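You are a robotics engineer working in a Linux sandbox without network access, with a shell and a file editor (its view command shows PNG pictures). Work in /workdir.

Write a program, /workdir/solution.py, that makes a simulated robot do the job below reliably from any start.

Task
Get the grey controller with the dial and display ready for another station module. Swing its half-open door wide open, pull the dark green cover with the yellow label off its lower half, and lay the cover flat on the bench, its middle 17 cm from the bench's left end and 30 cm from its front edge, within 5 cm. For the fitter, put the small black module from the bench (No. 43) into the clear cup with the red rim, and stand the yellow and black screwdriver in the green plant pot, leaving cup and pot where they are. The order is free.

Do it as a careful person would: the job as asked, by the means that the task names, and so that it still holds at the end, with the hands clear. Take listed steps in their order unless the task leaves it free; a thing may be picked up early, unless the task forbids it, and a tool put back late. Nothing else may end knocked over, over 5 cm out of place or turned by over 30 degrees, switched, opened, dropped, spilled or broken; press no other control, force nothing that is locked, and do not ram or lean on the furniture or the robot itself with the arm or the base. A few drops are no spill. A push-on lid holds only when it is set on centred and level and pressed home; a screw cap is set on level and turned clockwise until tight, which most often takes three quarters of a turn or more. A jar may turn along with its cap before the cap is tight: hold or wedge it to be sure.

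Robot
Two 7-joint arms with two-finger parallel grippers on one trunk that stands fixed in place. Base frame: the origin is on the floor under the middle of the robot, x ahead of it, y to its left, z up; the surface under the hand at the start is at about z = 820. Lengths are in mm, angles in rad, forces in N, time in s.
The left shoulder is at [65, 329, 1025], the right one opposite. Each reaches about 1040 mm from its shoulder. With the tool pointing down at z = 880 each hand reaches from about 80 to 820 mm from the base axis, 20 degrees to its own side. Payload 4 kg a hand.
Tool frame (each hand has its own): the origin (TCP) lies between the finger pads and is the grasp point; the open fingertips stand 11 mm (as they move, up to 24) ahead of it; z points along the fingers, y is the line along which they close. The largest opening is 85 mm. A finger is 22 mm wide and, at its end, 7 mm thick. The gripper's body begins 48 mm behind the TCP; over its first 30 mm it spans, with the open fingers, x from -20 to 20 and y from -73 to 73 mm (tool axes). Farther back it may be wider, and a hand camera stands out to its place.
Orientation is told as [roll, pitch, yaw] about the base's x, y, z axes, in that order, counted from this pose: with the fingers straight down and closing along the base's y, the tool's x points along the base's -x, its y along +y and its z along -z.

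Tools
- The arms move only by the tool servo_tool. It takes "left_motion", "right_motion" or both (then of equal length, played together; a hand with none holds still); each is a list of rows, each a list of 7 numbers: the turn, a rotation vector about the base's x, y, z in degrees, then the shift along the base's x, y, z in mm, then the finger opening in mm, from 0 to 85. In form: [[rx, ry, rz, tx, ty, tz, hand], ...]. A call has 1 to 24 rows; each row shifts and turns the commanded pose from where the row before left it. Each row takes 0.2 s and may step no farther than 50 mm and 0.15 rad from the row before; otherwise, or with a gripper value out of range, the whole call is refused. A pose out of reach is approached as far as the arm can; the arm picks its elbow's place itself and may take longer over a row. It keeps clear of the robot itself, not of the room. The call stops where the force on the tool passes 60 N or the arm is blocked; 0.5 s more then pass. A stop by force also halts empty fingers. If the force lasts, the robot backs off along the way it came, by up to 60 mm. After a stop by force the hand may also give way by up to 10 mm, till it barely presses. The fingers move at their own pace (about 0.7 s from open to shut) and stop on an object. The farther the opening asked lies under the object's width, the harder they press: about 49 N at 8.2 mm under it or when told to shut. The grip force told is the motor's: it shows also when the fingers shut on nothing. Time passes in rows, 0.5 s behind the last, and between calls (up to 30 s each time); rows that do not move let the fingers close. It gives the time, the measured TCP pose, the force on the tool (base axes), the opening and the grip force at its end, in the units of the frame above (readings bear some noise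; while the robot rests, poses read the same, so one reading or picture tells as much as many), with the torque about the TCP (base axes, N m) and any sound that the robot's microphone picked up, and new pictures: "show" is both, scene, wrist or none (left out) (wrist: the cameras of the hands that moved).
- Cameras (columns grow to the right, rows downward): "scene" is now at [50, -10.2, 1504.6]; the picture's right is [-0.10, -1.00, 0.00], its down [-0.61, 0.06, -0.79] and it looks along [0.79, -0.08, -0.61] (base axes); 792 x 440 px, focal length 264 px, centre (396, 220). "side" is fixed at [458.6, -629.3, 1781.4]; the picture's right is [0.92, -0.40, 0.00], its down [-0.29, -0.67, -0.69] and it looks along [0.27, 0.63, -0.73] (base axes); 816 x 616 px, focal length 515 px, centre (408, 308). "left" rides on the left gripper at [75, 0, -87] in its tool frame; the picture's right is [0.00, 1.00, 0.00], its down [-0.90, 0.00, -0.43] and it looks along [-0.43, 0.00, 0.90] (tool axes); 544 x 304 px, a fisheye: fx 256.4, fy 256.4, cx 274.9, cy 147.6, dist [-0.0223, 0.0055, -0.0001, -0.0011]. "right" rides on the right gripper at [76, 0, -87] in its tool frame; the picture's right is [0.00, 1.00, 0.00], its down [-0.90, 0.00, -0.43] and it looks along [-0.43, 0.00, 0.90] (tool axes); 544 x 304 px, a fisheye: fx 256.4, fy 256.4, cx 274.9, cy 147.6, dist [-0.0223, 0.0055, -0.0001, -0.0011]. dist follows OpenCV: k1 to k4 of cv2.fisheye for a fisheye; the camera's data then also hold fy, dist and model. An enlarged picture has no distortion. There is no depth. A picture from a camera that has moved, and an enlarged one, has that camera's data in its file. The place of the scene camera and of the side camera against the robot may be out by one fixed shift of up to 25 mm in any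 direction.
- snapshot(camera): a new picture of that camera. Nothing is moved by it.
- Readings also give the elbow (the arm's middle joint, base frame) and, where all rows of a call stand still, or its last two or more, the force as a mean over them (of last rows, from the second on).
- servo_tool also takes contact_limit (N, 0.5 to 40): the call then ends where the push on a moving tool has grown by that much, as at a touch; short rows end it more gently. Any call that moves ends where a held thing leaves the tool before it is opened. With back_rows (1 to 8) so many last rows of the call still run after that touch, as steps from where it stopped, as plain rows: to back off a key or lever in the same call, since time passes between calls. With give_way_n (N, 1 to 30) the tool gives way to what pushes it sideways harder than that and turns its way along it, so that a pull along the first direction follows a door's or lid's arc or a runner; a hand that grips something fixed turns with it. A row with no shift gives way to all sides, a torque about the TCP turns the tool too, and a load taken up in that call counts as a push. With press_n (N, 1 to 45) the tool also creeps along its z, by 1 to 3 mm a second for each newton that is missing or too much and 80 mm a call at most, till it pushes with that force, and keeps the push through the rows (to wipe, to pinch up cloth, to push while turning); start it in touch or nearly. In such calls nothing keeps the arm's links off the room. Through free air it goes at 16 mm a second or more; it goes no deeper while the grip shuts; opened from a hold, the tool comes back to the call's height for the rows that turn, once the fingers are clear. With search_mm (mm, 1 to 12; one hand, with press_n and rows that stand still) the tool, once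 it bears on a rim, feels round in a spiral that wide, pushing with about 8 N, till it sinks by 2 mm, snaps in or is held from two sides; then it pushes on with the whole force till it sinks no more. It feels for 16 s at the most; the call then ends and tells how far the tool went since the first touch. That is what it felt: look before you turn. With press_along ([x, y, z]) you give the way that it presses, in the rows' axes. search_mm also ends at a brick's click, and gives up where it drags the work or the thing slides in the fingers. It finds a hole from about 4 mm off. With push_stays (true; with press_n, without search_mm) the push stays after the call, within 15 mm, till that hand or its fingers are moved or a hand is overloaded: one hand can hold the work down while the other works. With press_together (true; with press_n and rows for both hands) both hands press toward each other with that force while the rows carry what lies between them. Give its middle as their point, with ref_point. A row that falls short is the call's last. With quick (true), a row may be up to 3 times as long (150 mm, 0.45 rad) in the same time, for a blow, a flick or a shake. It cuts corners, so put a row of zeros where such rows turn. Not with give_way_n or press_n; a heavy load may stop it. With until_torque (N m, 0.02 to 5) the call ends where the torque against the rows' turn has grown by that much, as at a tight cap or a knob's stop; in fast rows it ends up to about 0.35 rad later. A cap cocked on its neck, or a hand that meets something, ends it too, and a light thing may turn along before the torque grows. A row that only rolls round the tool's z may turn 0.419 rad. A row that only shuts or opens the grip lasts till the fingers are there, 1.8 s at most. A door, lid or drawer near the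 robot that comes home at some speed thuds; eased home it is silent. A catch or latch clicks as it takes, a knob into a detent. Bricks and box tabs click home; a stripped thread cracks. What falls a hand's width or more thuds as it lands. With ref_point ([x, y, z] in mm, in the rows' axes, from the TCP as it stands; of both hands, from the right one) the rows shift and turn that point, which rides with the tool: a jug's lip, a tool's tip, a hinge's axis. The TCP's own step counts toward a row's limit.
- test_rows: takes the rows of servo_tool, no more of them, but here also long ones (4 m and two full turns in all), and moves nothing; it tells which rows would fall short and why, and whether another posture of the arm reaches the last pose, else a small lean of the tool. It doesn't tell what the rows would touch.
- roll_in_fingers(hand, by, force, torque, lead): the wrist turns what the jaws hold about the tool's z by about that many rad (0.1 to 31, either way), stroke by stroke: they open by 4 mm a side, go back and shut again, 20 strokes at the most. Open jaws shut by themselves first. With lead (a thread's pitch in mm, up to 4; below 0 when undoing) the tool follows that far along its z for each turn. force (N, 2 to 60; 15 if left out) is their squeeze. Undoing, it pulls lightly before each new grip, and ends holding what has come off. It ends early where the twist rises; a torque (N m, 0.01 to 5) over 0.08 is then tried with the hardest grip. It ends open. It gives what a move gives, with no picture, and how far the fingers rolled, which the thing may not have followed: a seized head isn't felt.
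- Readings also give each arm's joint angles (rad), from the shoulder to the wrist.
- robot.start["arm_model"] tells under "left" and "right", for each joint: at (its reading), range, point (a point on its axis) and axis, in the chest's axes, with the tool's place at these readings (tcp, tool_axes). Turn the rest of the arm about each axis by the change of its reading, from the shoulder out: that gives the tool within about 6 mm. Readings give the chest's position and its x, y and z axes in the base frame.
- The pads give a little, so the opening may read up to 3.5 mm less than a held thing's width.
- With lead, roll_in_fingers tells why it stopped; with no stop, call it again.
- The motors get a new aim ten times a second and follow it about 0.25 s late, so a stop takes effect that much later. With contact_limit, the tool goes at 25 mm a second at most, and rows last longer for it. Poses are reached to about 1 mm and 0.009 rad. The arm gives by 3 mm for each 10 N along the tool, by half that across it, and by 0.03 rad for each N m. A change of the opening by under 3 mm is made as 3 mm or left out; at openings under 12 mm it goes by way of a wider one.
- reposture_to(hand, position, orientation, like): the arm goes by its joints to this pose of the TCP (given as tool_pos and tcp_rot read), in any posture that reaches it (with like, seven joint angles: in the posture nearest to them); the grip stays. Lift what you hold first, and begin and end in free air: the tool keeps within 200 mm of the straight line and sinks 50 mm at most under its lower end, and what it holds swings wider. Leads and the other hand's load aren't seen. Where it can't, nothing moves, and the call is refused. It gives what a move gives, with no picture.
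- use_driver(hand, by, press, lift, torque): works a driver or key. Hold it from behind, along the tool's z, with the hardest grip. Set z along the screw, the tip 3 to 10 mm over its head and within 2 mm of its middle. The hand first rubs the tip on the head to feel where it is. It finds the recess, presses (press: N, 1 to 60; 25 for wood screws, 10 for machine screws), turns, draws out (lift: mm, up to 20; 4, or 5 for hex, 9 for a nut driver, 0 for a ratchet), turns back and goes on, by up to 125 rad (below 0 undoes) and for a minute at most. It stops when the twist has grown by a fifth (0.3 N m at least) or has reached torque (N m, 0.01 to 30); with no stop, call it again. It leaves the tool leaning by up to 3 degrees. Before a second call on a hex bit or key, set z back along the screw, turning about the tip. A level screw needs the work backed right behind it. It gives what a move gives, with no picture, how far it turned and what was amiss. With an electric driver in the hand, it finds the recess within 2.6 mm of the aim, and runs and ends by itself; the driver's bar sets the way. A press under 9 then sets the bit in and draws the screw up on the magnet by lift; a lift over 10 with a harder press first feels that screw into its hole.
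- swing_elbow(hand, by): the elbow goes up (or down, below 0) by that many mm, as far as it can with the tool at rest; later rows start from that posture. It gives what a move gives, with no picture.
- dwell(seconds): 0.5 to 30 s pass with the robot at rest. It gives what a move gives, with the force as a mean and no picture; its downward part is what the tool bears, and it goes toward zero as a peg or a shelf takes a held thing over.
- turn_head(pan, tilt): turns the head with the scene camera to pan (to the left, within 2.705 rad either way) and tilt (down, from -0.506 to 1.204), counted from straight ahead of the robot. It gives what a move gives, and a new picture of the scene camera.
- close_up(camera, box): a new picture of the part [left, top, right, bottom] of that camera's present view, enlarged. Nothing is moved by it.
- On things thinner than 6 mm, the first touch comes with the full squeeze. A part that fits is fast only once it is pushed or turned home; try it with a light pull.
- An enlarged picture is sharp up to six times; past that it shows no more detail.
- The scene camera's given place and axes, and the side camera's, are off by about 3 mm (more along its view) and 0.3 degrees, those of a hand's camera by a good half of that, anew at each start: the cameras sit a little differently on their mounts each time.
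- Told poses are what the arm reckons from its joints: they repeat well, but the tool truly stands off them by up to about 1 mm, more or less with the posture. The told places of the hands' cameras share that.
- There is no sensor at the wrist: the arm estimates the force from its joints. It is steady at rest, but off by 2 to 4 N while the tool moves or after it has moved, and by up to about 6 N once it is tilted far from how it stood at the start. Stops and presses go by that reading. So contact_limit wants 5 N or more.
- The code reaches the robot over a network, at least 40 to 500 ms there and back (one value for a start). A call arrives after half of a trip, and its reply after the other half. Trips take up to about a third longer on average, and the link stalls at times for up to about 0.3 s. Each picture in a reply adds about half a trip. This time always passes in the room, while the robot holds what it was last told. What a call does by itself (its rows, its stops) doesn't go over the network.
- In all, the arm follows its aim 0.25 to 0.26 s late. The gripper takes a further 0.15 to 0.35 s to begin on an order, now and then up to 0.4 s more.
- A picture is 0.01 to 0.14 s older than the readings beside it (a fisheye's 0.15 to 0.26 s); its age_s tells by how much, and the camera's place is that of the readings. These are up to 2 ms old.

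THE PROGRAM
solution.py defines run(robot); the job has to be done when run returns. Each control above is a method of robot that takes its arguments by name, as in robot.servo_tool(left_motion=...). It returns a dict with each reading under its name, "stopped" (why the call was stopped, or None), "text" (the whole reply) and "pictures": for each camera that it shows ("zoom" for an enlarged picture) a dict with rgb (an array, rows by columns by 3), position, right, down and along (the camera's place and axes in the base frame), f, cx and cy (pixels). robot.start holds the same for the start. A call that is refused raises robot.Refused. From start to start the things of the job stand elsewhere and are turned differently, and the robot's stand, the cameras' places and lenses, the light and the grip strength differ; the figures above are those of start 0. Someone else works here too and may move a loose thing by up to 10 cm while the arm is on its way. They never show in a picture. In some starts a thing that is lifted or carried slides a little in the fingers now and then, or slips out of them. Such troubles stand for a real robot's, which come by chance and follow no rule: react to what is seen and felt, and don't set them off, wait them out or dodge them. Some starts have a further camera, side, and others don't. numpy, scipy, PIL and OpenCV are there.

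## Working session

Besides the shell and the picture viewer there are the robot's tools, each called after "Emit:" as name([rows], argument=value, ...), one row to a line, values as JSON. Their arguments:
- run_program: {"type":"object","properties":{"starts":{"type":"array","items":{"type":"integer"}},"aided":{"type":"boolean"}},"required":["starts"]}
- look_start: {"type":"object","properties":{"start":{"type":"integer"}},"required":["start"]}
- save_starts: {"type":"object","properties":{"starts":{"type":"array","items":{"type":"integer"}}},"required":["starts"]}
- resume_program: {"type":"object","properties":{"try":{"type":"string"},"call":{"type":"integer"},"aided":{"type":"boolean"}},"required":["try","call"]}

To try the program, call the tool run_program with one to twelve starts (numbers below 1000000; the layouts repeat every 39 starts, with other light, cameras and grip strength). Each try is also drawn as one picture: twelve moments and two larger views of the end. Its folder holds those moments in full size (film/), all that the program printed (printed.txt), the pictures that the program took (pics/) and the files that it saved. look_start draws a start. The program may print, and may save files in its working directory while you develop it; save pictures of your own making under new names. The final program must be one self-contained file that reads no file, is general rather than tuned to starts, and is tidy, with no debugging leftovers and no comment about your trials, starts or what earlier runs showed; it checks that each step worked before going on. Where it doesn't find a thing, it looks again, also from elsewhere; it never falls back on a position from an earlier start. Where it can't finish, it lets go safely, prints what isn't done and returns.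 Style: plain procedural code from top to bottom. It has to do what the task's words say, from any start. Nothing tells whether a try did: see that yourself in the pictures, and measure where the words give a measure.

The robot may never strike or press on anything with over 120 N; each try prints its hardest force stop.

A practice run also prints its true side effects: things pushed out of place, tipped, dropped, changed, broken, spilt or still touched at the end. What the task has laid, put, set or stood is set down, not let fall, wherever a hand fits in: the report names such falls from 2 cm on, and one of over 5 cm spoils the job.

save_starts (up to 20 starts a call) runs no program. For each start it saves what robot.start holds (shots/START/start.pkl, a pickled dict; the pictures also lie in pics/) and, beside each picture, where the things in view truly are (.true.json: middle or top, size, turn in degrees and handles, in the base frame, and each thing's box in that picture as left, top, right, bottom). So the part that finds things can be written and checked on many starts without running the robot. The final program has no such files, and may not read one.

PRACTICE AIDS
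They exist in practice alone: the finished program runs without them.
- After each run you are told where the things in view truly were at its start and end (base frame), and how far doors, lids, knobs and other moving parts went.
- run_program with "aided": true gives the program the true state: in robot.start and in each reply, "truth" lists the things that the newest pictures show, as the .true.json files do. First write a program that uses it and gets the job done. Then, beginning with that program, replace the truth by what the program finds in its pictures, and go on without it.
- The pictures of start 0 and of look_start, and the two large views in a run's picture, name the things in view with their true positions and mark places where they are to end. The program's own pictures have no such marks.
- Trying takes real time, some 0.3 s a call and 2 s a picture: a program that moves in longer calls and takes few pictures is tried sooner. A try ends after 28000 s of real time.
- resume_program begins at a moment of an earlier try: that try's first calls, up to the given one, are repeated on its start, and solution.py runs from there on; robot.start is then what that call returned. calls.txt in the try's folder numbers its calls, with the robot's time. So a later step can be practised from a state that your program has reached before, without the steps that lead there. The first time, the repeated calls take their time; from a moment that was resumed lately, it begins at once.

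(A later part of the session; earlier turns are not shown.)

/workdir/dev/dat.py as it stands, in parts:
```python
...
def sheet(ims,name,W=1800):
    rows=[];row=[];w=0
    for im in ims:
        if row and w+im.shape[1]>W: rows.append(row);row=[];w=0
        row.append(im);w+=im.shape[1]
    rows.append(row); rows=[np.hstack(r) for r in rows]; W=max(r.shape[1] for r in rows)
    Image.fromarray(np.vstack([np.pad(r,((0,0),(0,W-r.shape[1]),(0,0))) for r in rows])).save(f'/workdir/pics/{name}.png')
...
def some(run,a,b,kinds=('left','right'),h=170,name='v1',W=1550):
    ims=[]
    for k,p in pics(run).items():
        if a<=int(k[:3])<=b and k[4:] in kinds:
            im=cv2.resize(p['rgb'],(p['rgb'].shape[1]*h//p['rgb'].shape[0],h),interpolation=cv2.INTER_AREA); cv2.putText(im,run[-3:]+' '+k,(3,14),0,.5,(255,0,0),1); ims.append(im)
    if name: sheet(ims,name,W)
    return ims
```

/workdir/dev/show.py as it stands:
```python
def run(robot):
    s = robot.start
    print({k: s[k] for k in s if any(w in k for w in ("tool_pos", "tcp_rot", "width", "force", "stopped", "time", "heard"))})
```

Emit:
run_program(starts=[226,228,229,231,232,234,235,236,237,238,239,240])

```text
start 226: the program ran to its end; ended at 264 s after 122 calls; force stops 1, the hardest at 60 N; side effects: none; picture: runs/034_start226/film.png
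truly, at the start (base frame, mm): controller door middle [775.0, 199.0, 1277.0], turned to 80.0 degrees (shut 0.0, open 165.0); terminal cover middle [924.0, 20.0, 1224.0], turned -90.0 degrees; bench top top [615.0, -430.0, 820.0], turned -90.0 degrees; station module middle [663.0, 125.0, 837.0], turned -82.0 degrees; catch cup middle [743.0, -11.0, 868.0], turned 77.0 degrees; flat screwdriver middle [307.0, -225.0, 835.0], turned 112.0 degrees; plastic plant pot middle [534.0, -65.0, 880.0], turned 87.0 degrees; door latch middle [653.0, 184.0, 1258.0], turned to 0.0 degrees (shut 90.0, open 0.0); sponge middle [380.0, -550.0, 836.0]; block battery middle [666.0, -199.0, 828.0], turned -70.0 degrees
truly, at the end (base frame, mm): controller door middle [890.0, 357.0, 1277.0], turned to 160.4 degrees (shut 0.0, open 165.0); terminal cover middle [542.0, 164.0, 829.0], turned -90.0 degrees; bench top top [615.0, -430.0, 820.0], turned -90.0 degrees; station module middle [741.0, -14.0, 841.0], turned -49.0 degrees; catch cup middle [744.0, -12.0, 868.0], turned 78.0 degrees; flat screwdriver middle [537.0, -28.0, 923.0], turned -89.0 degrees; plastic plant pot middle [534.0, -65.0, 880.0], turned 87.0 degrees; insulating tape middle [350.0, -750.0, 829.0], turned -90.0 degrees; cross screwdriver middle [320.0, -1000.0, 835.0], turned -90.0 degrees; sponge middle [380.0, -550.0, 836.0]; barbed elbow middle [537.0, -852.0, 831.0], turned -90.0 degrees
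truly, parts that move: controller door turns from 0 (shut) to 165 (open) degrees: 80 at the start, 80 to 160.4 on the way, 160.4 at the end; door latch turns from 90 (shut) to 0 (open) degrees: 0 at the start, 0 to 0 on the way, 0 at the end; drip timer door turns from 0 (shut) to 115 (open) degrees: 0 at the start, 0 to 0 on the way, 0 at the end; station one bleed lever turns from 0 (shut) to 90 (open) degrees: 0 at the start, 0 to 0 on the way, 0 at the end; controller dial turns from 0 (shut) to 315 (open) degrees: 0 at the start, 0 to 0 on the way, 0 at the end; receiver antenna turns from 0 (shut) to 90 (open) degrees: 0 at the start, 0 to 0 on the way, 0 at the end; controller start button slides from 0 (shut) to 2 (open) mm: -0 at the start, -0 to -0 on the way, -0 at the end; next button slides from 0 (shut) to 2 (open) mm: -0 at the start, -0 to -0 on the way, -0 at the end
All done.

start 228: the program ran to its end; ended at 309 s after 142 calls; force stops 0; side effects: none; picture: runs/034_start228/film.png
truly, at the start (base frame, mm): controller door middle [725.0, 99.0, 1277.0], turned to 80.0 degrees (shut 0.0, open 165.0); terminal cover middle [874.0, -80.0, 1224.0], turned -90.0 degrees; bench top top [565.0, -530.0, 820.0], turned -90.0 degrees; station module middle [613.0, 25.0, 837.0], turned -82.0 degrees; catch cup middle [601.0, -76.0, 868.0], turned 141.0 degrees; flat screwdriver middle [287.0, 108.0, 835.0], turned 99.0 degrees; plastic plant pot middle [430.0, -246.0, 880.0], turned 174.0 degrees; door latch middle [603.0, 84.0, 1258.0], turned to 0.0 degrees (shut 90.0, open 0.0); block battery middle [616.0, -299.0, 828.0], turned -70.0 degrees; sponge middle [330.0, -650.0, 836.0]
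truly, at the end (base frame, mm): controller door middle [840.0, 257.0, 1277.0], turned to 160.5 degrees (shut 0.0, open 165.0); terminal cover middle [491.0, 67.0, 829.0], turned -90.0 degrees; bench top top [565.0, -530.0, 820.0], turned -90.0 degrees; station module middle [603.0, -79.0, 841.0], turned 4.0 degrees; catch cup middle [602.0, -75.0, 868.0], turned 141.0 degrees; flat screwdriver middle [432.0, -207.0, 926.0], turned -86.0 degrees; plastic plant pot middle [430.0, -246.0, 880.0], turned 174.0 degrees; insulating tape middle [300.0, -850.0, 829.0], turned -90.0 degrees; sponge middle [330.0, -650.0, 836.0]; pipe offcut middle [500.0, -810.0, 828.0], turned -60.0 degrees; cross screwdriver middle [270.0, -1100.0, 835.0], turned -90.0 degrees; barbed elbow middle [487.0, -952.0, 831.0], turned -90.0 degrees
truly, parts that move: controller door turns from 0 (shut) to 165 (open) degrees: 80 at the start, 80 to 160.5 on the way, 160.5 at the end; door latch turns from 90 (shut) to 0 (open) degrees: 0 at the start, 0 to 0 on the way, 0 at the end; controller dial turns from 0 (shut) to 315 (open) degrees: 0 at the start, 0 to 0 on the way, 0 at the end; drip timer door turns from 0 (shut) to 115 (open) degrees: 0 at the start, 0 to 0 on the way, 0 at the end; rain bypass switch slides from 0 (shut) to 13 (open) mm: -0 at the start, -0 to -0 on the way, -0 at the end; controller start button slides from 0 (shut) to 2 (open) mm: -0 at the start, -0 to -0 on the way, -0 at the end; receiver antenna turns from 0 (shut) to 90 (open) degrees: 0 at the start, 0 to 0 on the way, 0 at the end; next button slides from 0 (shut) to 2 (open) mm: -0 at the start, -0 to -0 on the way, -0 at the end
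All done.

start 229: the program ran to its end; ended at 306 s after 132 calls; force stops 0; side effects: none; picture: runs/034_start229/film.png
truly, at the start (base frame, mm): controller door middle [725.0, 149.0, 1277.0], turned to 80.0 degrees (shut 0.0, open 165.0); terminal cover middle [874.0, -30.0, 1224.0], turned -90.0 degrees; bench top top [565.0, -480.0, 820.0], turned -90.0 degrees; station module middle [613.0, 75.0, 837.0], turned -82.0 degrees; catch cup middle [637.0, -147.0, 868.0], turned -112.0 degrees; flat screwdriver middle [349.0, 12.0, 835.0], turned -144.0 degrees; plastic plant pot middle [469.0, -414.0, 880.0], turned 174.0 degrees; door latch middle [603.0, 134.0, 1258.0], turned to 0.0 degrees (shut 90.0, open 0.0); block battery middle [616.0, -249.0, 828.0], turned -70.0 degrees; sponge middle [330.0, -600.0, 836.0]
truly, at the end (base frame, mm): controller door middle [840.0, 307.0, 1277.0], turned to 160.7 degrees (shut 0.0, open 165.0); terminal cover middle [490.0, 117.0, 829.0], turned -90.0 degrees; bench top top [565.0, -480.0, 820.0], turned -90.0 degrees; station module middle [642.0, -152.0, 841.0], turned -3.0 degrees; catch cup middle [639.0, -150.0, 868.0], turned -113.0 degrees; flat screwdriver middle [468.0, -452.0, 926.0], turned 94.0 degrees; plastic plant pot middle [469.0, -414.0, 880.0], turned 174.0 degrees; insulating tape middle [300.0, -800.0, 829.0], turned -90.0 degrees; sponge middle [330.0, -600.0, 836.0]; cross screwdriver middle [270.0, -1050.0, 835.0], turned -90.0 degrees; barbed elbow middle [487.0, -902.0, 831.0], turned -90.0 degrees; pipe offcut middle [500.0, -760.0, 828.0], turned -60.0 degrees; barbed tee middle [487.0, -968.0, 831.0], turned -90.0 degrees
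truly, parts that move: controller door turns from 0 (shut) to 165 (open) degrees: 80 at the start, 80 to 160.7 on the way, 160.7 at the end; door latch turns from 90 (shut) to 0 (open) degrees: 0 at the start, 0 to 0 on the way, 0 at the end; drip timer door turns from 0 (shut) to 115 (open) degrees: 0 at the start, 0 to 0 on the way, 0 at the end; station one bleed lever turns from 0 (shut) to 90 (open) degrees: 0 at the start, 0 to 0 on the way, 0 at the end; controller dial turns from 0 (shut) to 315 (open) degrees: 0 at the start, 0 to 0 on the way, 0 at the end; receiver antenna turns from 0 (shut) to 90 (open) degrees: 0 at the start, 0 to 0 on the way, 0 at the end; station three bleed lever turns from 0 (shut) to 90 (open) degrees: 0 at the start, 0 to 0 on the way, 0 at the end; program slider slides from 0 (shut) to 20 (open) mm: 0 at the start, 0 to 0 on the way, 0 at the end
All done.

start 231: the program ran to its end; ended at 362 s after 145 calls; force stops 0; side effects: none; picture: runs/034_start231/film.png
truly, at the start (base frame, mm): controller door middle [725.0, 199.0, 1277.0], turned to 80.0 degrees (shut 0.0, open 165.0); terminal cover middle [874.0, 20.0, 1224.0], turned -90.0 degrees; bench top top [565.0, -430.0, 820.0], turned -90.0 degrees; station module middle [613.0, 125.0, 837.0], turned -82.0 degrees; catch cup middle [637.0, 49.0, 868.0], turned -11.0 degrees; flat screwdriver middle [343.0, 120.0, 835.0], turned 10.0 degrees; plastic plant pot middle [539.0, -321.0, 880.0], turned -110.0 degrees; door latch middle [603.0, 184.0, 1258.0], turned to 0.0 degrees (shut 90.0, open 0.0); sponge middle [330.0, -550.0, 836.0]; block battery middle [616.0, -199.0, 828.0], turned -70.0 degrees; catch cup middle [655.0, -560.0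, 868.0], turned -90.0 degrees
truly, at the end (base frame, mm): controller door middle [838.0, 357.0, 1277.0], turned to 159.8 degrees (shut 0.0, open 165.0); terminal cover middle [486.0, 164.0, 829.0], turned -90.0 degrees; bench top top [565.0, -430.0, 820.0], turned -90.0 degrees; station module middle [637.0, 51.0, 841.0], turned -164.0 degrees; catch cup middle [643.0, 51.0, 868.0], turned -10.0 degrees; flat screwdriver middle [579.0, -344.0, 924.0], turned 143.0 degrees; plastic plant pot middle [538.0, -321.0, 880.0], turned -110.0 degrees; insulating tape middle [300.0, -750.0, 829.0], turned -90.0 degrees; cross screwdriver middle [270.0, -1000.0, 835.0], turned -90.0 degrees; sponge middle [330.0, -550.0, 836.0]; barbed elbow middle [487.0, -852.0, 831.0], turned -90.0 degrees; barbed tee middle [487.0, -918.0, 831.0], turned -90.0 degrees; pipe offcut middle [500.0, -710.0, 828.0], turned -60.0 degrees; samples tray middle [510.0, -890.0, 840.0], turned -90.0 degrees
truly, parts that move: controller door turns from 0 (shut) to 165 (open) degrees: 80 at the start, 80 to 159.8 on the way, 159.8 at the end; door latch turns from 90 (shut) to 0 (open) degrees: 0 at the start, 0 to 0 on the way, 0 at the end; station one bleed lever turns from 0 (shut) to 90 (open) degrees: 0 at the start, 0 to 0 on the way, 0 at the end; drip timer door turns from 0 (shut) to 115 (open) degrees: 0 at the start, 0 to 0 on the way, 0 at the end; rain bypass switch slides from 0 (shut) to 13 (open) mm: -0 at the start, -0 to -0 on the way, -0 at the end; station three bleed lever turns from 0 (shut) to 90 (open) degrees: 0 at the start, 0 to 0 on the way, 0 at the end; controller dial turns from 0 (shut) to 315 (open) degrees: 0 at the start, 0 to 0 on the way, 0 at the end; receiver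 antenna turns from 0 (shut) to 90 (open) degrees: 0 at the start, 0 to 0 on the way, 0 at the end
All done.

start 232: the program ran to its end; ended at 324 s after 138 calls; force stops 0; side effects: none; picture: runs/034_start232/film.png
truly, at the start (base frame, mm): controller door middle [775.0, 199.0, 1277.0], turned to 80.0 degrees (shut 0.0, open 165.0); terminal cover middle [924.0, 20.0, 1224.0], turned -90.0 degrees; bench top top [615.0, -430.0, 820.0], turned -90.0 degrees; station module middle [663.0, 125.0, 837.0], turned -82.0 degrees; catch cup middle [551.0, -60.0, 868.0], turned -94.0 degrees; flat screwdriver middle [321.0, -56.0, 835.0], turned -87.0 degrees; plastic plant pot middle [560.0, -437.0, 880.0], turned 11.0 degrees; door latch middle [653.0, 184.0, 1258.0], turned to 0.0 degrees (shut 90.0, open 0.0); sponge middle [380.0, -550.0, 836.0]; block battery middle [666.0, -199.0, 828.0], turned -70.0 degrees
truly, at the end (base frame, mm): controller door middle [892.0, 358.0, 1277.0], turned to 161.3 degrees (shut 0.0, open 165.0); terminal cover middle [550.0, 167.0, 829.0], turned -90.0 degrees; bench top top [615.0, -430.0, 820.0], turned -90.0 degrees; station module middle [557.0, -60.0, 842.0], turned 172.0 degrees; catch cup middle [552.0, -59.0, 868.0], turned -94.0 degrees; flat screwdriver middle [598.0, -415.0, 927.0], turned -147.0 degrees; plastic plant pot middle [563.0, -436.0, 880.0], turned 10.0 degrees; insulating tape middle [350.0, -750.0, 829.0], turned -90.0 degrees; cross screwdriver middle [320.0, -1000.0, 835.0], turned -90.0 degrees; sponge middle [380.0, -550.0, 836.0]; barbed elbow middle [537.0, -852.0, 831.0], turned -90.0 degrees
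truly, parts that move: controller door turns from 0 (shut) to 165 (open) degrees: 80 at the start, 80 to 161.3 on the way, 161.3 at the end; door latch turns from 90 (shut) to 0 (open) degrees: 0 at the start, 0 to 0 on the way, 0 at the end; station one bleed lever turns from 0 (shut) to 90 (open) degrees: 0 at the start, 0 to 0 on the way, 0 at the end; drip timer door turns from 0 (shut) to 115 (open) degrees: 0 at the start, 0 to 0 on the way, 0 at the end; rain bypass switch slides from 0 (shut) to 13 (open) mm: -0 at the start, -0 to -0 on the way, -0 at the end; controller dial turns from 0 (shut) to 315 (open) degrees: 0 at the start, 0 to 0 on the way, 0 at the end; receiver antenna turns from 0 (shut) to 90 (open) degrees: 0 at the start, 0 to 0 on the way, 0 at the end; rain sensor test pin slides from 0 (shut) to 4 (open) mm: -0 at the start, -0 to -0 on the way, -0 at the end
All done.

start 234: the program ran to its end; ended at 270 s after 127 calls; force stops 0; side effects: none; picture: runs/034_start234/film.png
truly, at the start (base frame, mm): controller door middle [825.0, 49.0, 1277.0], turned to 80.0 degrees (shut 0.0, open 165.0); terminal cover middle [974.0, -130.0, 1224.0], turned -90.0 degrees; bench top top [665.0, -580.0, 820.0], turned -90.0 degrees; station module middle [713.0, -25.0, 837.0], turned -82.0 degrees; catch cup middle [663.0, -176.0, 868.0], turned -84.0 degrees; flat screwdriver middle [437.0, -43.0, 835.0], turned 135.0 degrees; plastic plant pot middle [546.0, -331.0, 880.0], turned -71.0 degrees
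truly, at the end (base frame, mm): controller door middle [939.0, 207.0, 1277.0], turned to 160.1 degrees (shut 0.0, open 165.0); terminal cover middle [594.0, 23.0, 829.0], turned -90.0 degrees; bench top top [665.0, -580.0, 820.0], turned -90.0 degrees; station module middle [660.0, -176.0, 841.0], turned -128.0 degrees; catch cup middle [665.0, -175.0, 868.0], turned -84.0 degrees; flat screwdriver middle [553.0, -289.0, 927.0], turned -91.0 degrees; plastic plant pot middle [547.0, -328.0, 880.0], turned -72.0 degrees; insulating tape middle [400.0, -900.0, 829.0], turned -90.0 degrees; sponge middle [430.0, -700.0, 836.0]
truly, parts that move: controller door turns from 0 (shut) to 165 (open) degrees: 80 at the start, 80 to 160.1 on the way, 160.1 at the end; station one bleed lever turns from 0 (shut) to 90 (open) degrees: 0 at the start, 0 to 0 on the way, 0 at the end; drip timer door turns from 0 (shut) to 115 (open) degrees: 0 at the start, 0 to 0 on the way, 0 at the end; station three bleed lever turns from 0 (shut) to 90 (open) degrees: 0 at the start, 0 to 0 on the way, 0 at the end; controller dial turns from 0 (shut) to 315 (open) degrees: 0 at the start, 0 to 0 on the way, 0 at the end; controller start button slides from 0 (shut) to 2 (open) mm: -0 at the start, -0 to -0 on the way, -0 at the end; receiver antenna turns from 0 (shut) to 90 (open) degrees: 0 at the start, 0 to 0 on the way, 0 at the end; next button slides from 0 (shut) to 2 (open) mm: -0 at the start, -0 to -0 on the way, -0 at the end
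All done.

start 235: the program ran to its end; ended at 322 s after 129 calls; force stops 0; side effects: none; picture: runs/034_start235/film.png
truly, at the start (base frame, mm): controller door middle [725.0, 99.0, 1277.0], turned to 80.0 degrees (shut 0.0, open 165.0); terminal cover middle [874.0, -80.0, 1224.0], turned -90.0 degrees; bench top top [565.0, -530.0, 820.0], turned -90.0 degrees; station module middle [613.0, 25.0, 837.0], turned -82.0 degrees; catch cup middle [596.0, 135.0, 868.0], turned 45.0 degrees; flat screwdriver middle [306.0, -97.0, 835.0], turned 21.0 degrees; plastic plant pot middle [430.0, -283.0, 880.0], turned 85.0 degrees; door latch middle [603.0, 84.0, 1258.0], turned to 0.0 degrees (shut 90.0, open 0.0); block battery middle [616.0, -299.0, 828.0], turned -70.0 degrees; sponge middle [330.0, -650.0, 836.0]
truly, at the end (base frame, mm): controller door middle [838.0, 257.0, 1277.0], turned to 159.7 degrees (shut 0.0, open 165.0); terminal cover middle [480.0, 58.0, 829.0], turned -76.0 degrees; bench top top [565.0, -530.0, 820.0], turned -90.0 degrees; station module middle [589.0, 137.0, 842.0], turned -173.0 degrees; catch cup middle [594.0, 138.0, 868.0], turned 44.0 degrees; flat screwdriver middle [424.0, -328.0, 926.0], turned 96.0 degrees; plastic plant pot middle [429.0, -289.0, 880.0], turned 84.0 degrees; insulating tape middle [300.0, -850.0, 829.0], turned -90.0 degrees; sponge middle [330.0, -650.0, 836.0]; pipe offcut middle [500.0, -810.0, 828.0], turned -60.0 degrees; cross screwdriver middle [270.0, -1100.0, 835.0], turned -90.0 degrees; barbed elbow middle [487.0, -952.0, 831.0], turned -90.0 degrees
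truly, parts that move: controller door turns from 0 (shut) to 165 (open) degrees: 80 at the start, 80 to 159.7 on the way, 159.7 at the end; door latch turns from 90 (shut) to 0 (open) degrees: 0 at the start, 0 to 0 on the way, 0 at the end; station one bleed lever turns from 0 (shut) to 90 (open) degrees: 0 at the start, 0 to 0 on the way, 0 at the end; drip timer door turns from 0 (shut) to 115 (open) degrees: 0 at the start, 0 to 0 on the way, 0 at the end; station three bleed lever turns from 0 (shut) to 90 (open) degrees: 0 at the start, 0 to 0 on the way, 0 at the end; controller dial turns from 0 (shut) to 315 (open) degrees: 0 at the start, 0 to 0 on the way, 0 at the end; receiver antenna turns from 0 (shut) to 90 (open) degrees: 0 at the start, 0 to 0 on the way, 0 at the end; controller start button slides from 0 (shut) to 2 (open) mm: -0 at the start, -0 to -0 on the way, -0 at the end
All done.

start 236: the program ran to its end; ended at 282 s after 130 calls; force stops 0; side effects: none; picture: runs/034_start236/film.png
truly, at the start (base frame, mm): controller door middle [725.0, 149.0, 1277.0], turned to 80.0 degrees (shut 0.0, open 165.0); terminal cover middle [874.0, -30.0, 1224.0], turned -90.0 degrees; bench top top [565.0, -480.0, 820.0], turned -90.0 degrees; station module middle [613.0, 75.0, 837.0], turned -82.0 degrees; catch cup middle [489.0, -86.0, 868.0], turned 157.0 degrees; flat screwdriver middle [289.0, -230.0, 835.0], turned -90.0 degrees; plastic plant pot middle [602.0, -465.0, 880.0], turned -78.0 degrees; door latch middle [603.0, 134.0, 1258.0], turned to 0.0 degrees (shut 90.0, open 0.0); block battery middle [616.0, -249.0, 828.0], turned -70.0 degrees; sponge middle [330.0, -600.0, 836.0]
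truly, at the end (base frame, mm): controller door middle [840.0, 307.0, 1277.0], turned to 160.6 degrees (shut 0.0, open 165.0); terminal cover middle [493.0, 116.0, 829.0], turned -90.0 degrees; bench top top [565.0, -480.0, 820.0], turned -90.0 degrees; station module middle [485.0, -81.0, 841.0], turned 171.0 degrees; catch cup middle [486.0, -81.0, 868.0], turned 156.0 degrees; flat screwdriver middle [642.0, -466.0, 927.0], turned 178.0 degrees; plastic plant pot middle [602.0, -465.0, 880.0], turned -78.0 degrees; insulating tape middle [300.0, -800.0, 829.0], turned -90.0 degrees; sponge middle [330.0, -600.0, 836.0]; cross screwdriver middle [270.0, -1050.0, 835.0], turned -90.0 degrees; barbed elbow middle [487.0, -902.0, 831.0], turned -90.0 degrees; pipe offcut middle [500.0, -760.0, 828.0], turned -60.0 degrees; barbed tee middle [487.0, -968.0, 831.0], turned -90.0 degrees
truly, parts that move: controller door turns from 0 (shut) to 165 (open) degrees: 80 at the start, 80 to 160.6 on the way, 160.6 at the end; door latch turns from 90 (shut) to 0 (open) degrees: 0 at the start, 0 to 0 on the way, 0 at the end; drip timer door turns from 0 (shut) to 115 (open) degrees: 0 at the start, 0 to 0 on the way, 0 at the end; controller dial turns from 0 (shut) to 315 (open) degrees: 0 at the start, 0 to 0 on the way, 0 at the end; rain bypass switch slides from 0 (shut) to 13 (open) mm: -0 at the start, -0 to -0 on the way, -0 at the end; receiver antenna turns from 0 (shut) to 90 (open) degrees: 0 at the start, 0 to 0 on the way, 0 at the end; controller start button slides from 0 (shut) to 2 (open) mm: -0 at the start, -0 to -0 on the way, -0 at the end; station one bleed lever turns from 0 (shut) to 90 (open) degrees: 0 at the start, 0 to 0 on the way, 0 at the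 end
All done.

start 237: the program ran to its end; ended at 323 s after 126 calls; force stops 0; side effects: none; picture: runs/034_start237/film.png
truly, at the start (base frame, mm): controller door middle [775.0, 199.0, 1277.0], turned to 80.0 degrees (shut 0.0, open 165.0); terminal cover middle [924.0, 20.0, 1224.0], turned -90.0 degrees; bench top top [615.0, -430.0, 820.0], turned -90.0 degrees; station module middle [663.0, 125.0, 837.0], turned -82.0 degrees; catch cup middle [659.0, 239.0, 868.0], turned 138.0 degrees; flat screwdriver middle [482.0, 83.0, 835.0], turned 83.0 degrees; plastic plant pot middle [529.0, -407.0, 880.0], turned 138.0 degrees; door latch middle [653.0, 184.0, 1258.0], turned to 0.0 degrees (shut 90.0, open 0.0); sponge middle [380.0, -550.0, 836.0]; block battery middle [666.0, -199.0, 828.0], turned -70.0 degrees
truly, at the end (base frame, mm): controller door middle [890.0, 357.0, 1277.0], turned to 160.6 degrees (shut 0.0, open 165.0); terminal cover middle [544.0, 170.0, 829.0], turned -90.0 degrees; bench top top [615.0, -430.0, 820.0], turned -90.0 degrees; station module middle [651.0, 245.0, 841.0], turned 168.0 degrees; catch cup middle [655.0, 244.0, 868.0], turned 140.0 degrees; flat screwdriver middle [555.0, -376.0, 927.0], turned -119.0 degrees; plastic plant pot middle [529.0, -407.0, 880.0], turned 138.0 degrees; insulating tape middle [350.0, -750.0, 829.0], turned -90.0 degrees; cross screwdriver middle [320.0, -1000.0, 835.0], turned -90.0 degrees; sponge middle [380.0, -550.0, 836.0]; barbed elbow middle [537.0, -852.0, 831.0], turned -90.0 degrees
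truly, parts that move: controller door turns from 0 (shut) to 165 (open) degrees: 80 at the start, 80 to 160.6 on the way, 160.6 at the end; door latch turns from 90 (shut) to 0 (open) degrees: 0 at the start, 0 to 0 on the way, 0 at the end; station one bleed lever turns from 0 (shut) to 90 (open) degrees: 0 at the start, 0 to 0 on the way, 0 at the end; drip timer door turns from 0 (shut) to 115 (open) degrees: 0 at the start, 0 to 0 on the way, 0 at the end; controller dial turns from 0 (shut) to 315 (open) degrees: 0 at the start, 0 to 0 on the way, 0 at the end; receiver antenna turns from 0 (shut) to 90 (open) degrees: 0 at the start, 0 to 0 on the way, 0 at the end; controller start button slides from 0 (shut) to 2 (open) mm: -0 at the start, -0 to -0 on the way, -0 at the end; next button slides from 0 (shut) to 2 (open) mm: -0 at the start, -0 to -0 on the way, -0 at the end
All done.

start 238: the program ran to its end; ended at 322 s after 131 calls; force stops 0; side effects: none; picture: runs/034_start238/film.png
truly, at the start (base frame, mm): controller door middle [775.0, 149.0, 1277.0], turned to 80.0 degrees (shut 0.0, open 165.0); terminal cover middle [924.0, -30.0, 1224.0], turned -90.0 degrees; bench top top [615.0, -480.0, 820.0], turned -90.0 degrees; station module middle [663.0, 75.0, 837.0], turned -82.0 degrees; catch cup middle [706.0, -155.0, 868.0], turned 32.0 degrees; flat screwdriver middle [332.0, 139.0, 835.0], turned 49.0 degrees; plastic plant pot middle [612.0, -419.0, 880.0], turned -12.0 degrees; door latch middle [653.0, 134.0, 1258.0], turned to 0.0 degrees (shut 90.0, open 0.0); sponge middle [380.0, -600.0, 836.0]; block battery middle [666.0, -249.0, 828.0], turned -70.0 degrees
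truly, at the end (base frame, mm): controller door middle [889.0, 307.0, 1277.0], turned to 160.1 degrees (shut 0.0, open 165.0); terminal cover middle [537.0, 118.0, 829.0], turned -90.0 degrees; bench top top [615.0, -480.0, 820.0], turned -90.0 degrees; station module middle [708.0, -162.0, 841.0], turned -7.0 degrees; catch cup middle [709.0, -158.0, 868.0], turned 30.0 degrees; flat screwdriver middle [652.0, -419.0, 927.0], turned -179.0 degrees; plastic plant pot middle [612.0, -419.0, 880.0], turned -12.0 degrees; insulating tape middle [350.0, -800.0, 829.0], turned -90.0 degrees; sponge middle [380.0, -600.0, 836.0]; cross screwdriver middle [320.0, -1050.0, 835.0], turned -90.0 degrees
truly, parts that move: controller door turns from 0 (shut) to 165 (open) degrees: 80 at the start, 80 to 160.1 on the way, 160.1 at the end; door latch turns from 90 (shut) to 0 (open) degrees: 0 at the start, 0 to 0 on the way, 0 at the end; drip timer door turns from 0 (shut) to 115 (open) degrees: 0 at the start, 0 to 0 on the way, 0 at the end; station one bleed lever turns from 0 (shut) to 90 (open) degrees: 0 at the start, 0 to 0 on the way, 0 at the end; controller dial turns from 0 (shut) to 315 (open) degrees: 0 at the start, 0 to 0 on the way, 0 at the end; rain bypass switch slides from 0 (shut) to 13 (open) mm: -0 at the start, -0 to -0 on the way, -0 at the end; controller start button slides from 0 (shut) to 2 (open) mm: -0 at the start, -0 to -0 on the way, -0 at the end; program slider slides from 0 (shut) to 20 (open) mm: 0 at the start, 0 to 0 on the way, 0 at the end
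All done.

start 239: the program ran to its end; ended at 437 s after 218 calls; force stops 0; side effects: none; picture: runs/034_start239/film.png
truly, at the start (base frame, mm): controller door middle [725.0, 149.0, 1277.0], turned to 80.0 degrees (shut 0.0, open 165.0); terminal cover middle [874.0, -30.0, 1224.0], turned -90.0 degrees; bench top top [565.0, -480.0, 820.0], turned -90.0 degrees; station module middle [613.0, 75.0, 837.0], turned -82.0 degrees; catch cup middle [573.0, -13.0, 868.0], turned 122.0 degrees; flat screwdriver middle [390.0, 160.0, 835.0], turned 107.0 degrees; plastic plant pot middle [451.0, -339.0, 880.0], turned 44.0 degrees; door latch middle [603.0, 134.0, 1258.0], turned to 0.0 degrees (shut 90.0, open 0.0); block battery middle [616.0, -249.0, 828.0], turned -70.0 degrees; sponge middle [330.0, -600.0, 836.0]
truly, at the end (base frame, mm): controller door middle [839.0, 307.0, 1277.0], turned to 160.2 degrees (shut 0.0, open 165.0); terminal cover middle [489.0, 122.0, 829.0], turned -106.0 degrees; bench top top [565.0, -480.0, 820.0], turned -90.0 degrees; station module middle [570.0, -21.0, 841.0], turned 179.0 degrees; catch cup middle [570.0, -22.0, 868.0], turned 121.0 degrees; flat screwdriver middle [452.0, -379.0, 927.0], turned 92.0 degrees; plastic plant pot middle [451.0, -339.0, 880.0], turned 44.0 degrees; insulating tape middle [300.0, -800.0, 829.0], turned -90.0 degrees; sponge middle [330.0, -600.0, 836.0]; cross screwdriver middle [270.0, -1050.0, 835.0], turned -90.0 degrees; barbed elbow middle [487.0, -902.0, 831.0], turned -90.0 degrees; pipe offcut middle [500.0, -760.0, 828.0], turned -60.0 degrees; barbed tee middle [487.0, -968.0, 831.0], turned -90.0 degrees
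truly, parts that move: controller door turns from 0 (shut) to 165 (open) degrees: 80 at the start, 80 to 160.2 on the way, 160.2 at the end; door latch turns from 90 (shut) to 0 (open) degrees: 0 at the start, 0 to 0 on the way, 0 at the end; drip timer door turns from 0 (shut) to 115 (open) degrees: 0 at the start, 0 to 0 on the way, 0 at the end; controller dial turns from 0 (shut) to 315 (open) degrees: 0 at the start, 0 to 0 on the way, 0 at the end; station one bleed lever turns from 0 (shut) to 90 (open) degrees: 0 at the start, 0 to 0 on the way, 0 at the end; rain bypass switch slides from 0 (shut) to 13 (open) mm: -0 at the start, -0 to -0 on the way, -0 at the end; controller start button slides from 0 (shut) to 2 (open) mm: -0 at the start, -0 to -0 on the way, -0 at the end; program slider slides from 0 (shut) to 20 (open) mm: 0 at the start, 0 to 0 on the way, 0 at the end
All done.

start 240: the program ran to its end; ended at 329 s after 153 calls; force stops 0; side effects: none; picture: runs/034_start240/film.png
truly, at the start (base frame, mm): controller door middle [725.0, 199.0, 1277.0], turned to 80.0 degrees (shut 0.0, open 165.0); terminal cover middle [874.0, 20.0, 1224.0], turned -90.0 degrees; bench top top [565.0, -430.0, 820.0], turned -90.0 degrees; station module middle [613.0, 125.0, 837.0], turned -82.0 degrees; catch cup middle [628.0, -92.0, 868.0], turned -144.0 degrees; flat screwdriver middle [295.0, 174.0, 835.0], turned 37.0 degrees; plastic plant pot middle [463.0, -142.0, 880.0], turned -113.0 degrees; door latch middle [603.0, 184.0, 1258.0], turned to 0.0 degrees (shut 90.0, open 0.0); sponge middle [330.0, -550.0, 836.0]; block battery middle [616.0, -199.0, 828.0], turned -70.0 degrees; catch cup middle [655.0, -560.0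, 868.0], turned -90.0 degrees
truly, at the end (base frame, mm): controller door middle [838.0, 357.0, 1277.0], turned to 159.7 degrees (shut 0.0, open 165.0); terminal cover middle [489.0, 165.0, 829.0], turned -91.0 degrees; bench top top [565.0, -430.0, 820.0], turned -90.0 degrees; station module middle [634.0, -77.0, 847.0], turned 175.0 degrees; catch cup middle [631.0, -85.0, 868.0], turned -145.0 degrees; flat screwdriver middle [461.0, -103.0, 926.0], turned -90.0 degrees; plastic plant pot middle [463.0, -142.0, 880.0], turned -113.0 degrees; insulating tape middle [300.0, -750.0, 829.0], turned -90.0 degrees; cross screwdriver middle [270.0, -1000.0, 835.0], turned -90.0 degrees; sponge middle [330.0, -550.0, 836.0]; barbed elbow middle [487.0, -852.0, 831.0], turned -90.0 degrees; barbed tee middle [487.0, -918.0, 831.0], turned -90.0 degrees; pipe offcut middle [500.0, -710.0, 828.0], turned -60.0 degrees; samples tray middle [510.0, -890.0, 840.0], turned -90.0 degrees
truly, parts that move: controller door turns from 0 (shut) to 165 (open) degrees: 80 at the start, 80 to 159.7 on the way, 159.7 at the end; door latch turns from 90 (shut) to 0 (open) degrees: 0 at the start, 0 to 0 on the way, 0 at the end; station one bleed lever turns from 0 (shut) to 90 (open) degrees: 0 at the start, 0 to 0 on the way, 0 at the end; drip timer door turns from 0 (shut) to 115 (open) degrees: 0 at the start, 0 to 0 on the way, 0 at the end; rain bypass switch slides from 0 (shut) to 13 (open) mm: -0 at the start, -0 to -0 on the way, -0 at the end; station three bleed lever turns from 0 (shut) to 90 (open) degrees: 0 at the start, 0 to 0 on the way, 0 at the end; receiver antenna turns from 0 (shut) to 90 (open) degrees: 0 at the start, 0 to 0 on the way, 0 at the end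; rain sensor test pin slides from 0 (shut) to 4 (open) mm: -0 at the start, -0 to -0 on the way, -0 at the end
All done.
```

```bash
cd /workdir; python3 - <<'E'
L=[l.split() for l in open('runs/034_start226/calls.txt')]
t=0;o=[]
for l in L: o.append(f"{l[0]}:{l[3][:4]}:{float(l[1])-t:.1f}"+(' '.join(l[4:]))); t=float(l[1])
print(' '.join(o))
E
cd dev; python3 -W ignore -c "
from dat import *
ims=[]
for s in (228,231,232,239,240):
    ims+=some(f'034_start{s}',30,999,('left','right'),140,None)
sheet(ims,'v1',1780)
"
```

```text
1:repo:4.0 2:repo:5.2 3:repo:1.5 4:repo:6.0 5:repo:3.6 6:turn:1.2 7:turn:1.8 8:clos:0.2 9:clos:0.2 10:repo:3.7 11:repo:2.2 12:repo:1.1 13:serv:1.8 14:repo:2.1 15:snap:0.1 16:clos:0.1 17:repo:3.7 18:serv:2.4 19:repo:3.5 20:repo:2.0 21:turn:1.6 22:turn:1.4 23:clos:0.2 24:repo:7.5 25:repo:2.1 26:repo:3.2 27:serv:2.0 28:serv:5.5 29:serv:5.3 30:serv:1.8 31:serv:1.8 32:repo:4.4 33:repo:5.1 34:turn:1.6 35:clos:0.1 36:turn:1.8 37:clos:0.2 38:clos:1.1 39:repo:11.5 40:repo:3.6 41:serv:2.1 42:serv:1.3 43:snap:0.1 44:clos:0.1 45:serv:1.4 46:serv:2.4 47:serv:1.6 48:serv:1.4 49:serv:3.3 50:snap:0.1 51:serv:2.0 52:serv:4.6 53:serv:1.0 54:serv:1.5 55:serv:3.6 56:serv:1.4 57:repo:4.8 58:repo:1.5 59:repo:3.8 60:turn:1.1 61:clos:0.1 62:turn:2.0 63:clos:0.1 64:repo:5.4 65:repo:2.2 66:serv:1.7 67:serv:1.2 68:snap:0.1 69:serv:1.8 70:serv:2.4 71:snap:0.1 72:serv:2.3 73:serv:1.2 74:serv:5.7 75:serv:5.4 76:turn:1.4 77:clos:0.2 78:serv:1.5 79:serv:3.3 80:serv:1.4 81:serv:1.5 82:serv:2.9 83:repo:3.7 84:repo:2.5 85:turn:1.2 86:clos:0.2 87:turn:2.6 88:clos:0.1 89:turn:1.6 90:clos:0.2 91:repo:8.7 92:repo:1.8 93:repo:3.9 94:serv:1.6 95:serv:1.2 96:snap:0.1 97:clos:0.2 98:serv:1.1 99:serv:3.3 100:serv:0.8 101:serv:1.4 102:serv:2.1 103:serv:3.3 104:serv:3.2 105:serv:3.1 106:serv:1.3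 107:serv:1.5 108:serv:3.2 109:repo:3.3 110:repo:2.4 111:turn:1.5 112:clos:0.2 113:turn:1.6 114:clos:0.2 115:turn:2.4 116:clos:0.2 117:turn:2.1 118:clos:0.2 119:turn:2.6 120:clos:0.2 121:turn:1.6 122:clos:0.2
```

View /workdir/pics/v1.png

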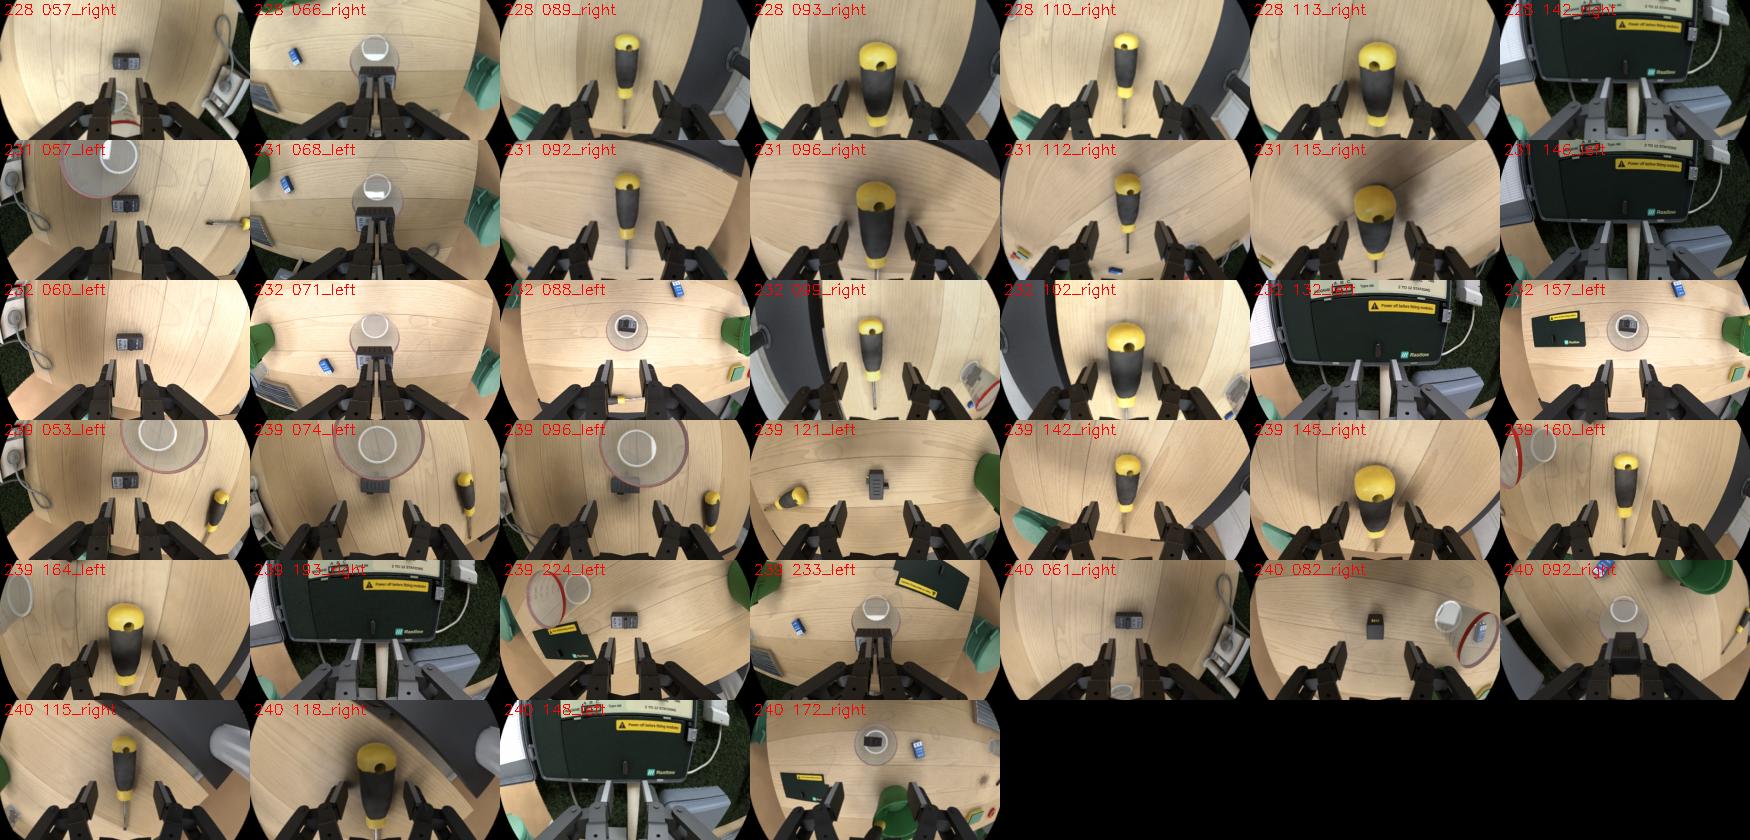

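```bash
cd /workdir; cp dev/show.py solution.py
```

```text
(no output)
```

Emit:
resume_program(try="034_start226", call=53)

```text
start 226: the program ran to its end; ended at 130 s after 0 calls; force stops 1, the hardest at 60 N; side effects: none; picture: runs/035_start226/film.png
truly, at the start (base frame, mm): controller door middle [775.0, 199.0, 1277.0], turned to 80.0 degrees (shut 0.0, open 165.0); terminal cover middle [924.0, 20.0, 1224.0], turned -90.0 degrees; bench top top [615.0, -430.0, 820.0], turned -90.0 degrees; station module middle [663.0, 125.0, 837.0], turned -82.0 degrees; catch cup middle [743.0, -11.0, 868.0], turned 77.0 degrees; flat screwdriver middle [307.0, -225.0, 835.0], turned 112.0 degrees; plastic plant pot middle [534.0, -65.0, 880.0], turned 87.0 degrees; door latch middle [653.0, 184.0, 1258.0], turned to 0.0 degrees (shut 90.0, open 0.0); sponge middle [380.0, -550.0, 836.0]; block battery middle [666.0, -199.0, 828.0], turned -70.0 degrees
truly, at the end (base frame, mm): controller door middle [890.0, 357.0, 1277.0], turned to 160.4 degrees (shut 0.0, open 165.0); terminal cover middle [924.0, 20.0, 1224.0], turned -90.0 degrees; bench top top [615.0, -430.0, 820.0], turned -90.0 degrees; station module middle [741.0, -14.0, 841.0], turned -49.0 degrees; catch cup middle [744.0, -12.0, 868.0], turned 78.0 degrees; flat screwdriver middle [307.0, -225.0, 835.0], turned 112.0 degrees; plastic plant pot middle [534.0, -65.0, 880.0], turned 87.0 degrees; block battery middle [666.0, -199.0, 828.0], turned -70.0 degrees; power switch middle [954.0, 36.0, 876.0], turned to -11.0 degrees (shut -11.0, open 11.0); controller plug middle [944.0, 94.0, 876.0], turned -90.0 degrees; drip timer door middle [929.0, -186.0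, 1007.0], turned to 0.0 degrees (shut 0.0, open 115.0); power cord middle [947.0, 185.0, 917.0]; sensor cord middle [981.0, -163.0, 1197.0]
truly, parts that move: controller door turns from 0 (shut) to 165 (open) degrees: 80 at the start, 80 to 160.4 on the way, 160.4 at the end; door latch turns from 90 (shut) to 0 (open) degrees: 0 at the start, 0 to 0 on the way, 0 at the end; drip timer door turns from 0 (shut) to 115 (open) degrees: 0 at the start, 0 to 0 on the way, 0 at the end; station one bleed lever turns from 0 (shut) to 90 (open) degrees: 0 at the start, 0 to 0 on the way, 0 at the end; controller dial turns from 0 (shut) to 315 (open) degrees: 0 at the start, 0 to 0 on the way, 0 at the end; receiver antenna turns from 0 (shut) to 90 (open) degrees: 0 at the start, 0 to 0 on the way, 0 at the end; controller start button slides from 0 (shut) to 2 (open) mm: -0 at the start, -0 to -0 on the way, -0 at the end; next button slides from 0 (shut) to 2 (open) mm: -0 at the start, -0 to -0 on the way, -0 at the end
{'stopped': 'stopped in row 1 (right hand): the force on the tool passed its limit at 60 N (the readings are from after the stop); the commanded pose is now the measured one', 'time_s': 129.6, 'left_tool_pos': [213.3, 786.8, 1142.6], 'left_tcp_rot': [0.0, 0.14, -1.893], 'left_ft_force': [1.5, 0.8, 0.8], 'left_mean force': [1.05, 1.18, 0.42], 'left_width': 0.0, 'left_finger_force': 33.8, 'right_tool_pos': [740.3, -9.6, 905.3], 'right_tcp_rot': [0.208, -0.129, -1.057], 'right_ft_force': [-1.2, 2.0, -1.2], 'right_mean force': [-2.42, 0.49, 0.96], 'right_width': 11.9, 'right_finger_force': 0.1, 'stopped in row 1 (right hand)': 'the force on the tool passed its limit at 60 N (the readings are from after the stop); the commanded pose is now the measured one'}
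```

```bash
cd /workdir; cp dev/final_v4.py solution.py; cat > dev/dur.py <<'E'
import sys
for r in sys.argv[1:]:
    r,a,b=r.split(':'); t=0;o=[]
    for l in map(str.split,open(f'/workdir/runs/{r}/calls.txt')):
        if int(a)<=int(l[0])<=int(b): o.append(f"{l[0]}{l[3][:2] if l[3][:2]!='se' else ':'}{float(l[1])-t:.1f}" if l[3][:2] in('se','sn') else l[3][0])
        t=float(l[1])
    print(r,' '.join(o))
E
python3 dev/dur.py 034_start239:36:150 034_start228:62:100 034_start231:64:104 034_start240:42:80
```

```text
034_start239 c r r 39:1.4 40:1.2 41sn0.0 c 43:1.3 44:2.3 45:1.4 46:1.1 47:1.5 48:1.4 r r t c c r r 56:1.6 57:1.2 58sn0.0 c 60:1.3 61:2.4 62:2.0 63:1.4 64:1.4 65:1.3 66:2.0 r r t c c r r r 75:1.0 76:1.1 77sn0.1 c 79:1.3 80:2.3 81:1.9 82:1.1 83:4.2 84:3.4 85:1.4 86:1.7 87:3.9 r r t c c r r r 96:1.0 97:1.2 98sn0.0 c 100:1.3 101:2.4 102:1.5 103:1.2 104:2.2 105:1.3 r r t c c t c r r 115:1.4 116:1.1 117sn0.1 118:1.6 119:2.4 120sn0.0 121:2.4 122:1.2 123:1.8 124:1.5 r r t c r r r 132:1.6 133:1.3 134sn0.0 135:1.7 136:2.5 137sn0.0 138:2.5 139:1.1 140:5.7 141:0.9 t c 144:1.4 145:3.2 146:1.2 147:1.5 148:2.8 r r
034_start228 t c t c r r r 69:1.6 70:1.2 71sn0.0 72:1.6 73:2.4 74sn0.0 75:2.8 76:1.2 77:1.7 78:1.6 r r r t c r r 86:1.6 87:1.1 88sn0.1 89:1.6 90:2.4 91sn0.1 92:2.2 93:1.3 94:5.5 95:5.4 t c 98:1.5 99:3.1 100:1.4
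034_start231 t c r r r 69:2.0 70:1.5 71sn0.4 72:2.2 73:2.7 74sn0.4 75:2.8 76:1.5 77:4.8 78:1.7 r r t c r r 85:2.0 86:1.5 87sn0.4 88:2.1 89:2.7 90sn0.4 91:2.9 92:1.7 93:5.9 94:5.7 95:1.5 t c 98:2.2 99:3.5 100:1.7 101:1.9 102:3.2 r r
034_start240 r r 44:2.0 45:1.4 46sn0.1 c 48:1.5 49:2.5 50:1.7 51:1.3 52:2.5 53:1.7 r r t c c r r r 62:1.7 63:1.5 64sn0.1 c 66:1.5 67:2.5 68:1.9 69:1.3 70:5.6 71:2.3 72sn0.1 t c 75:1.2 76:4.1 77:1.5 78:1.4 79:2.3 80:1.5
```

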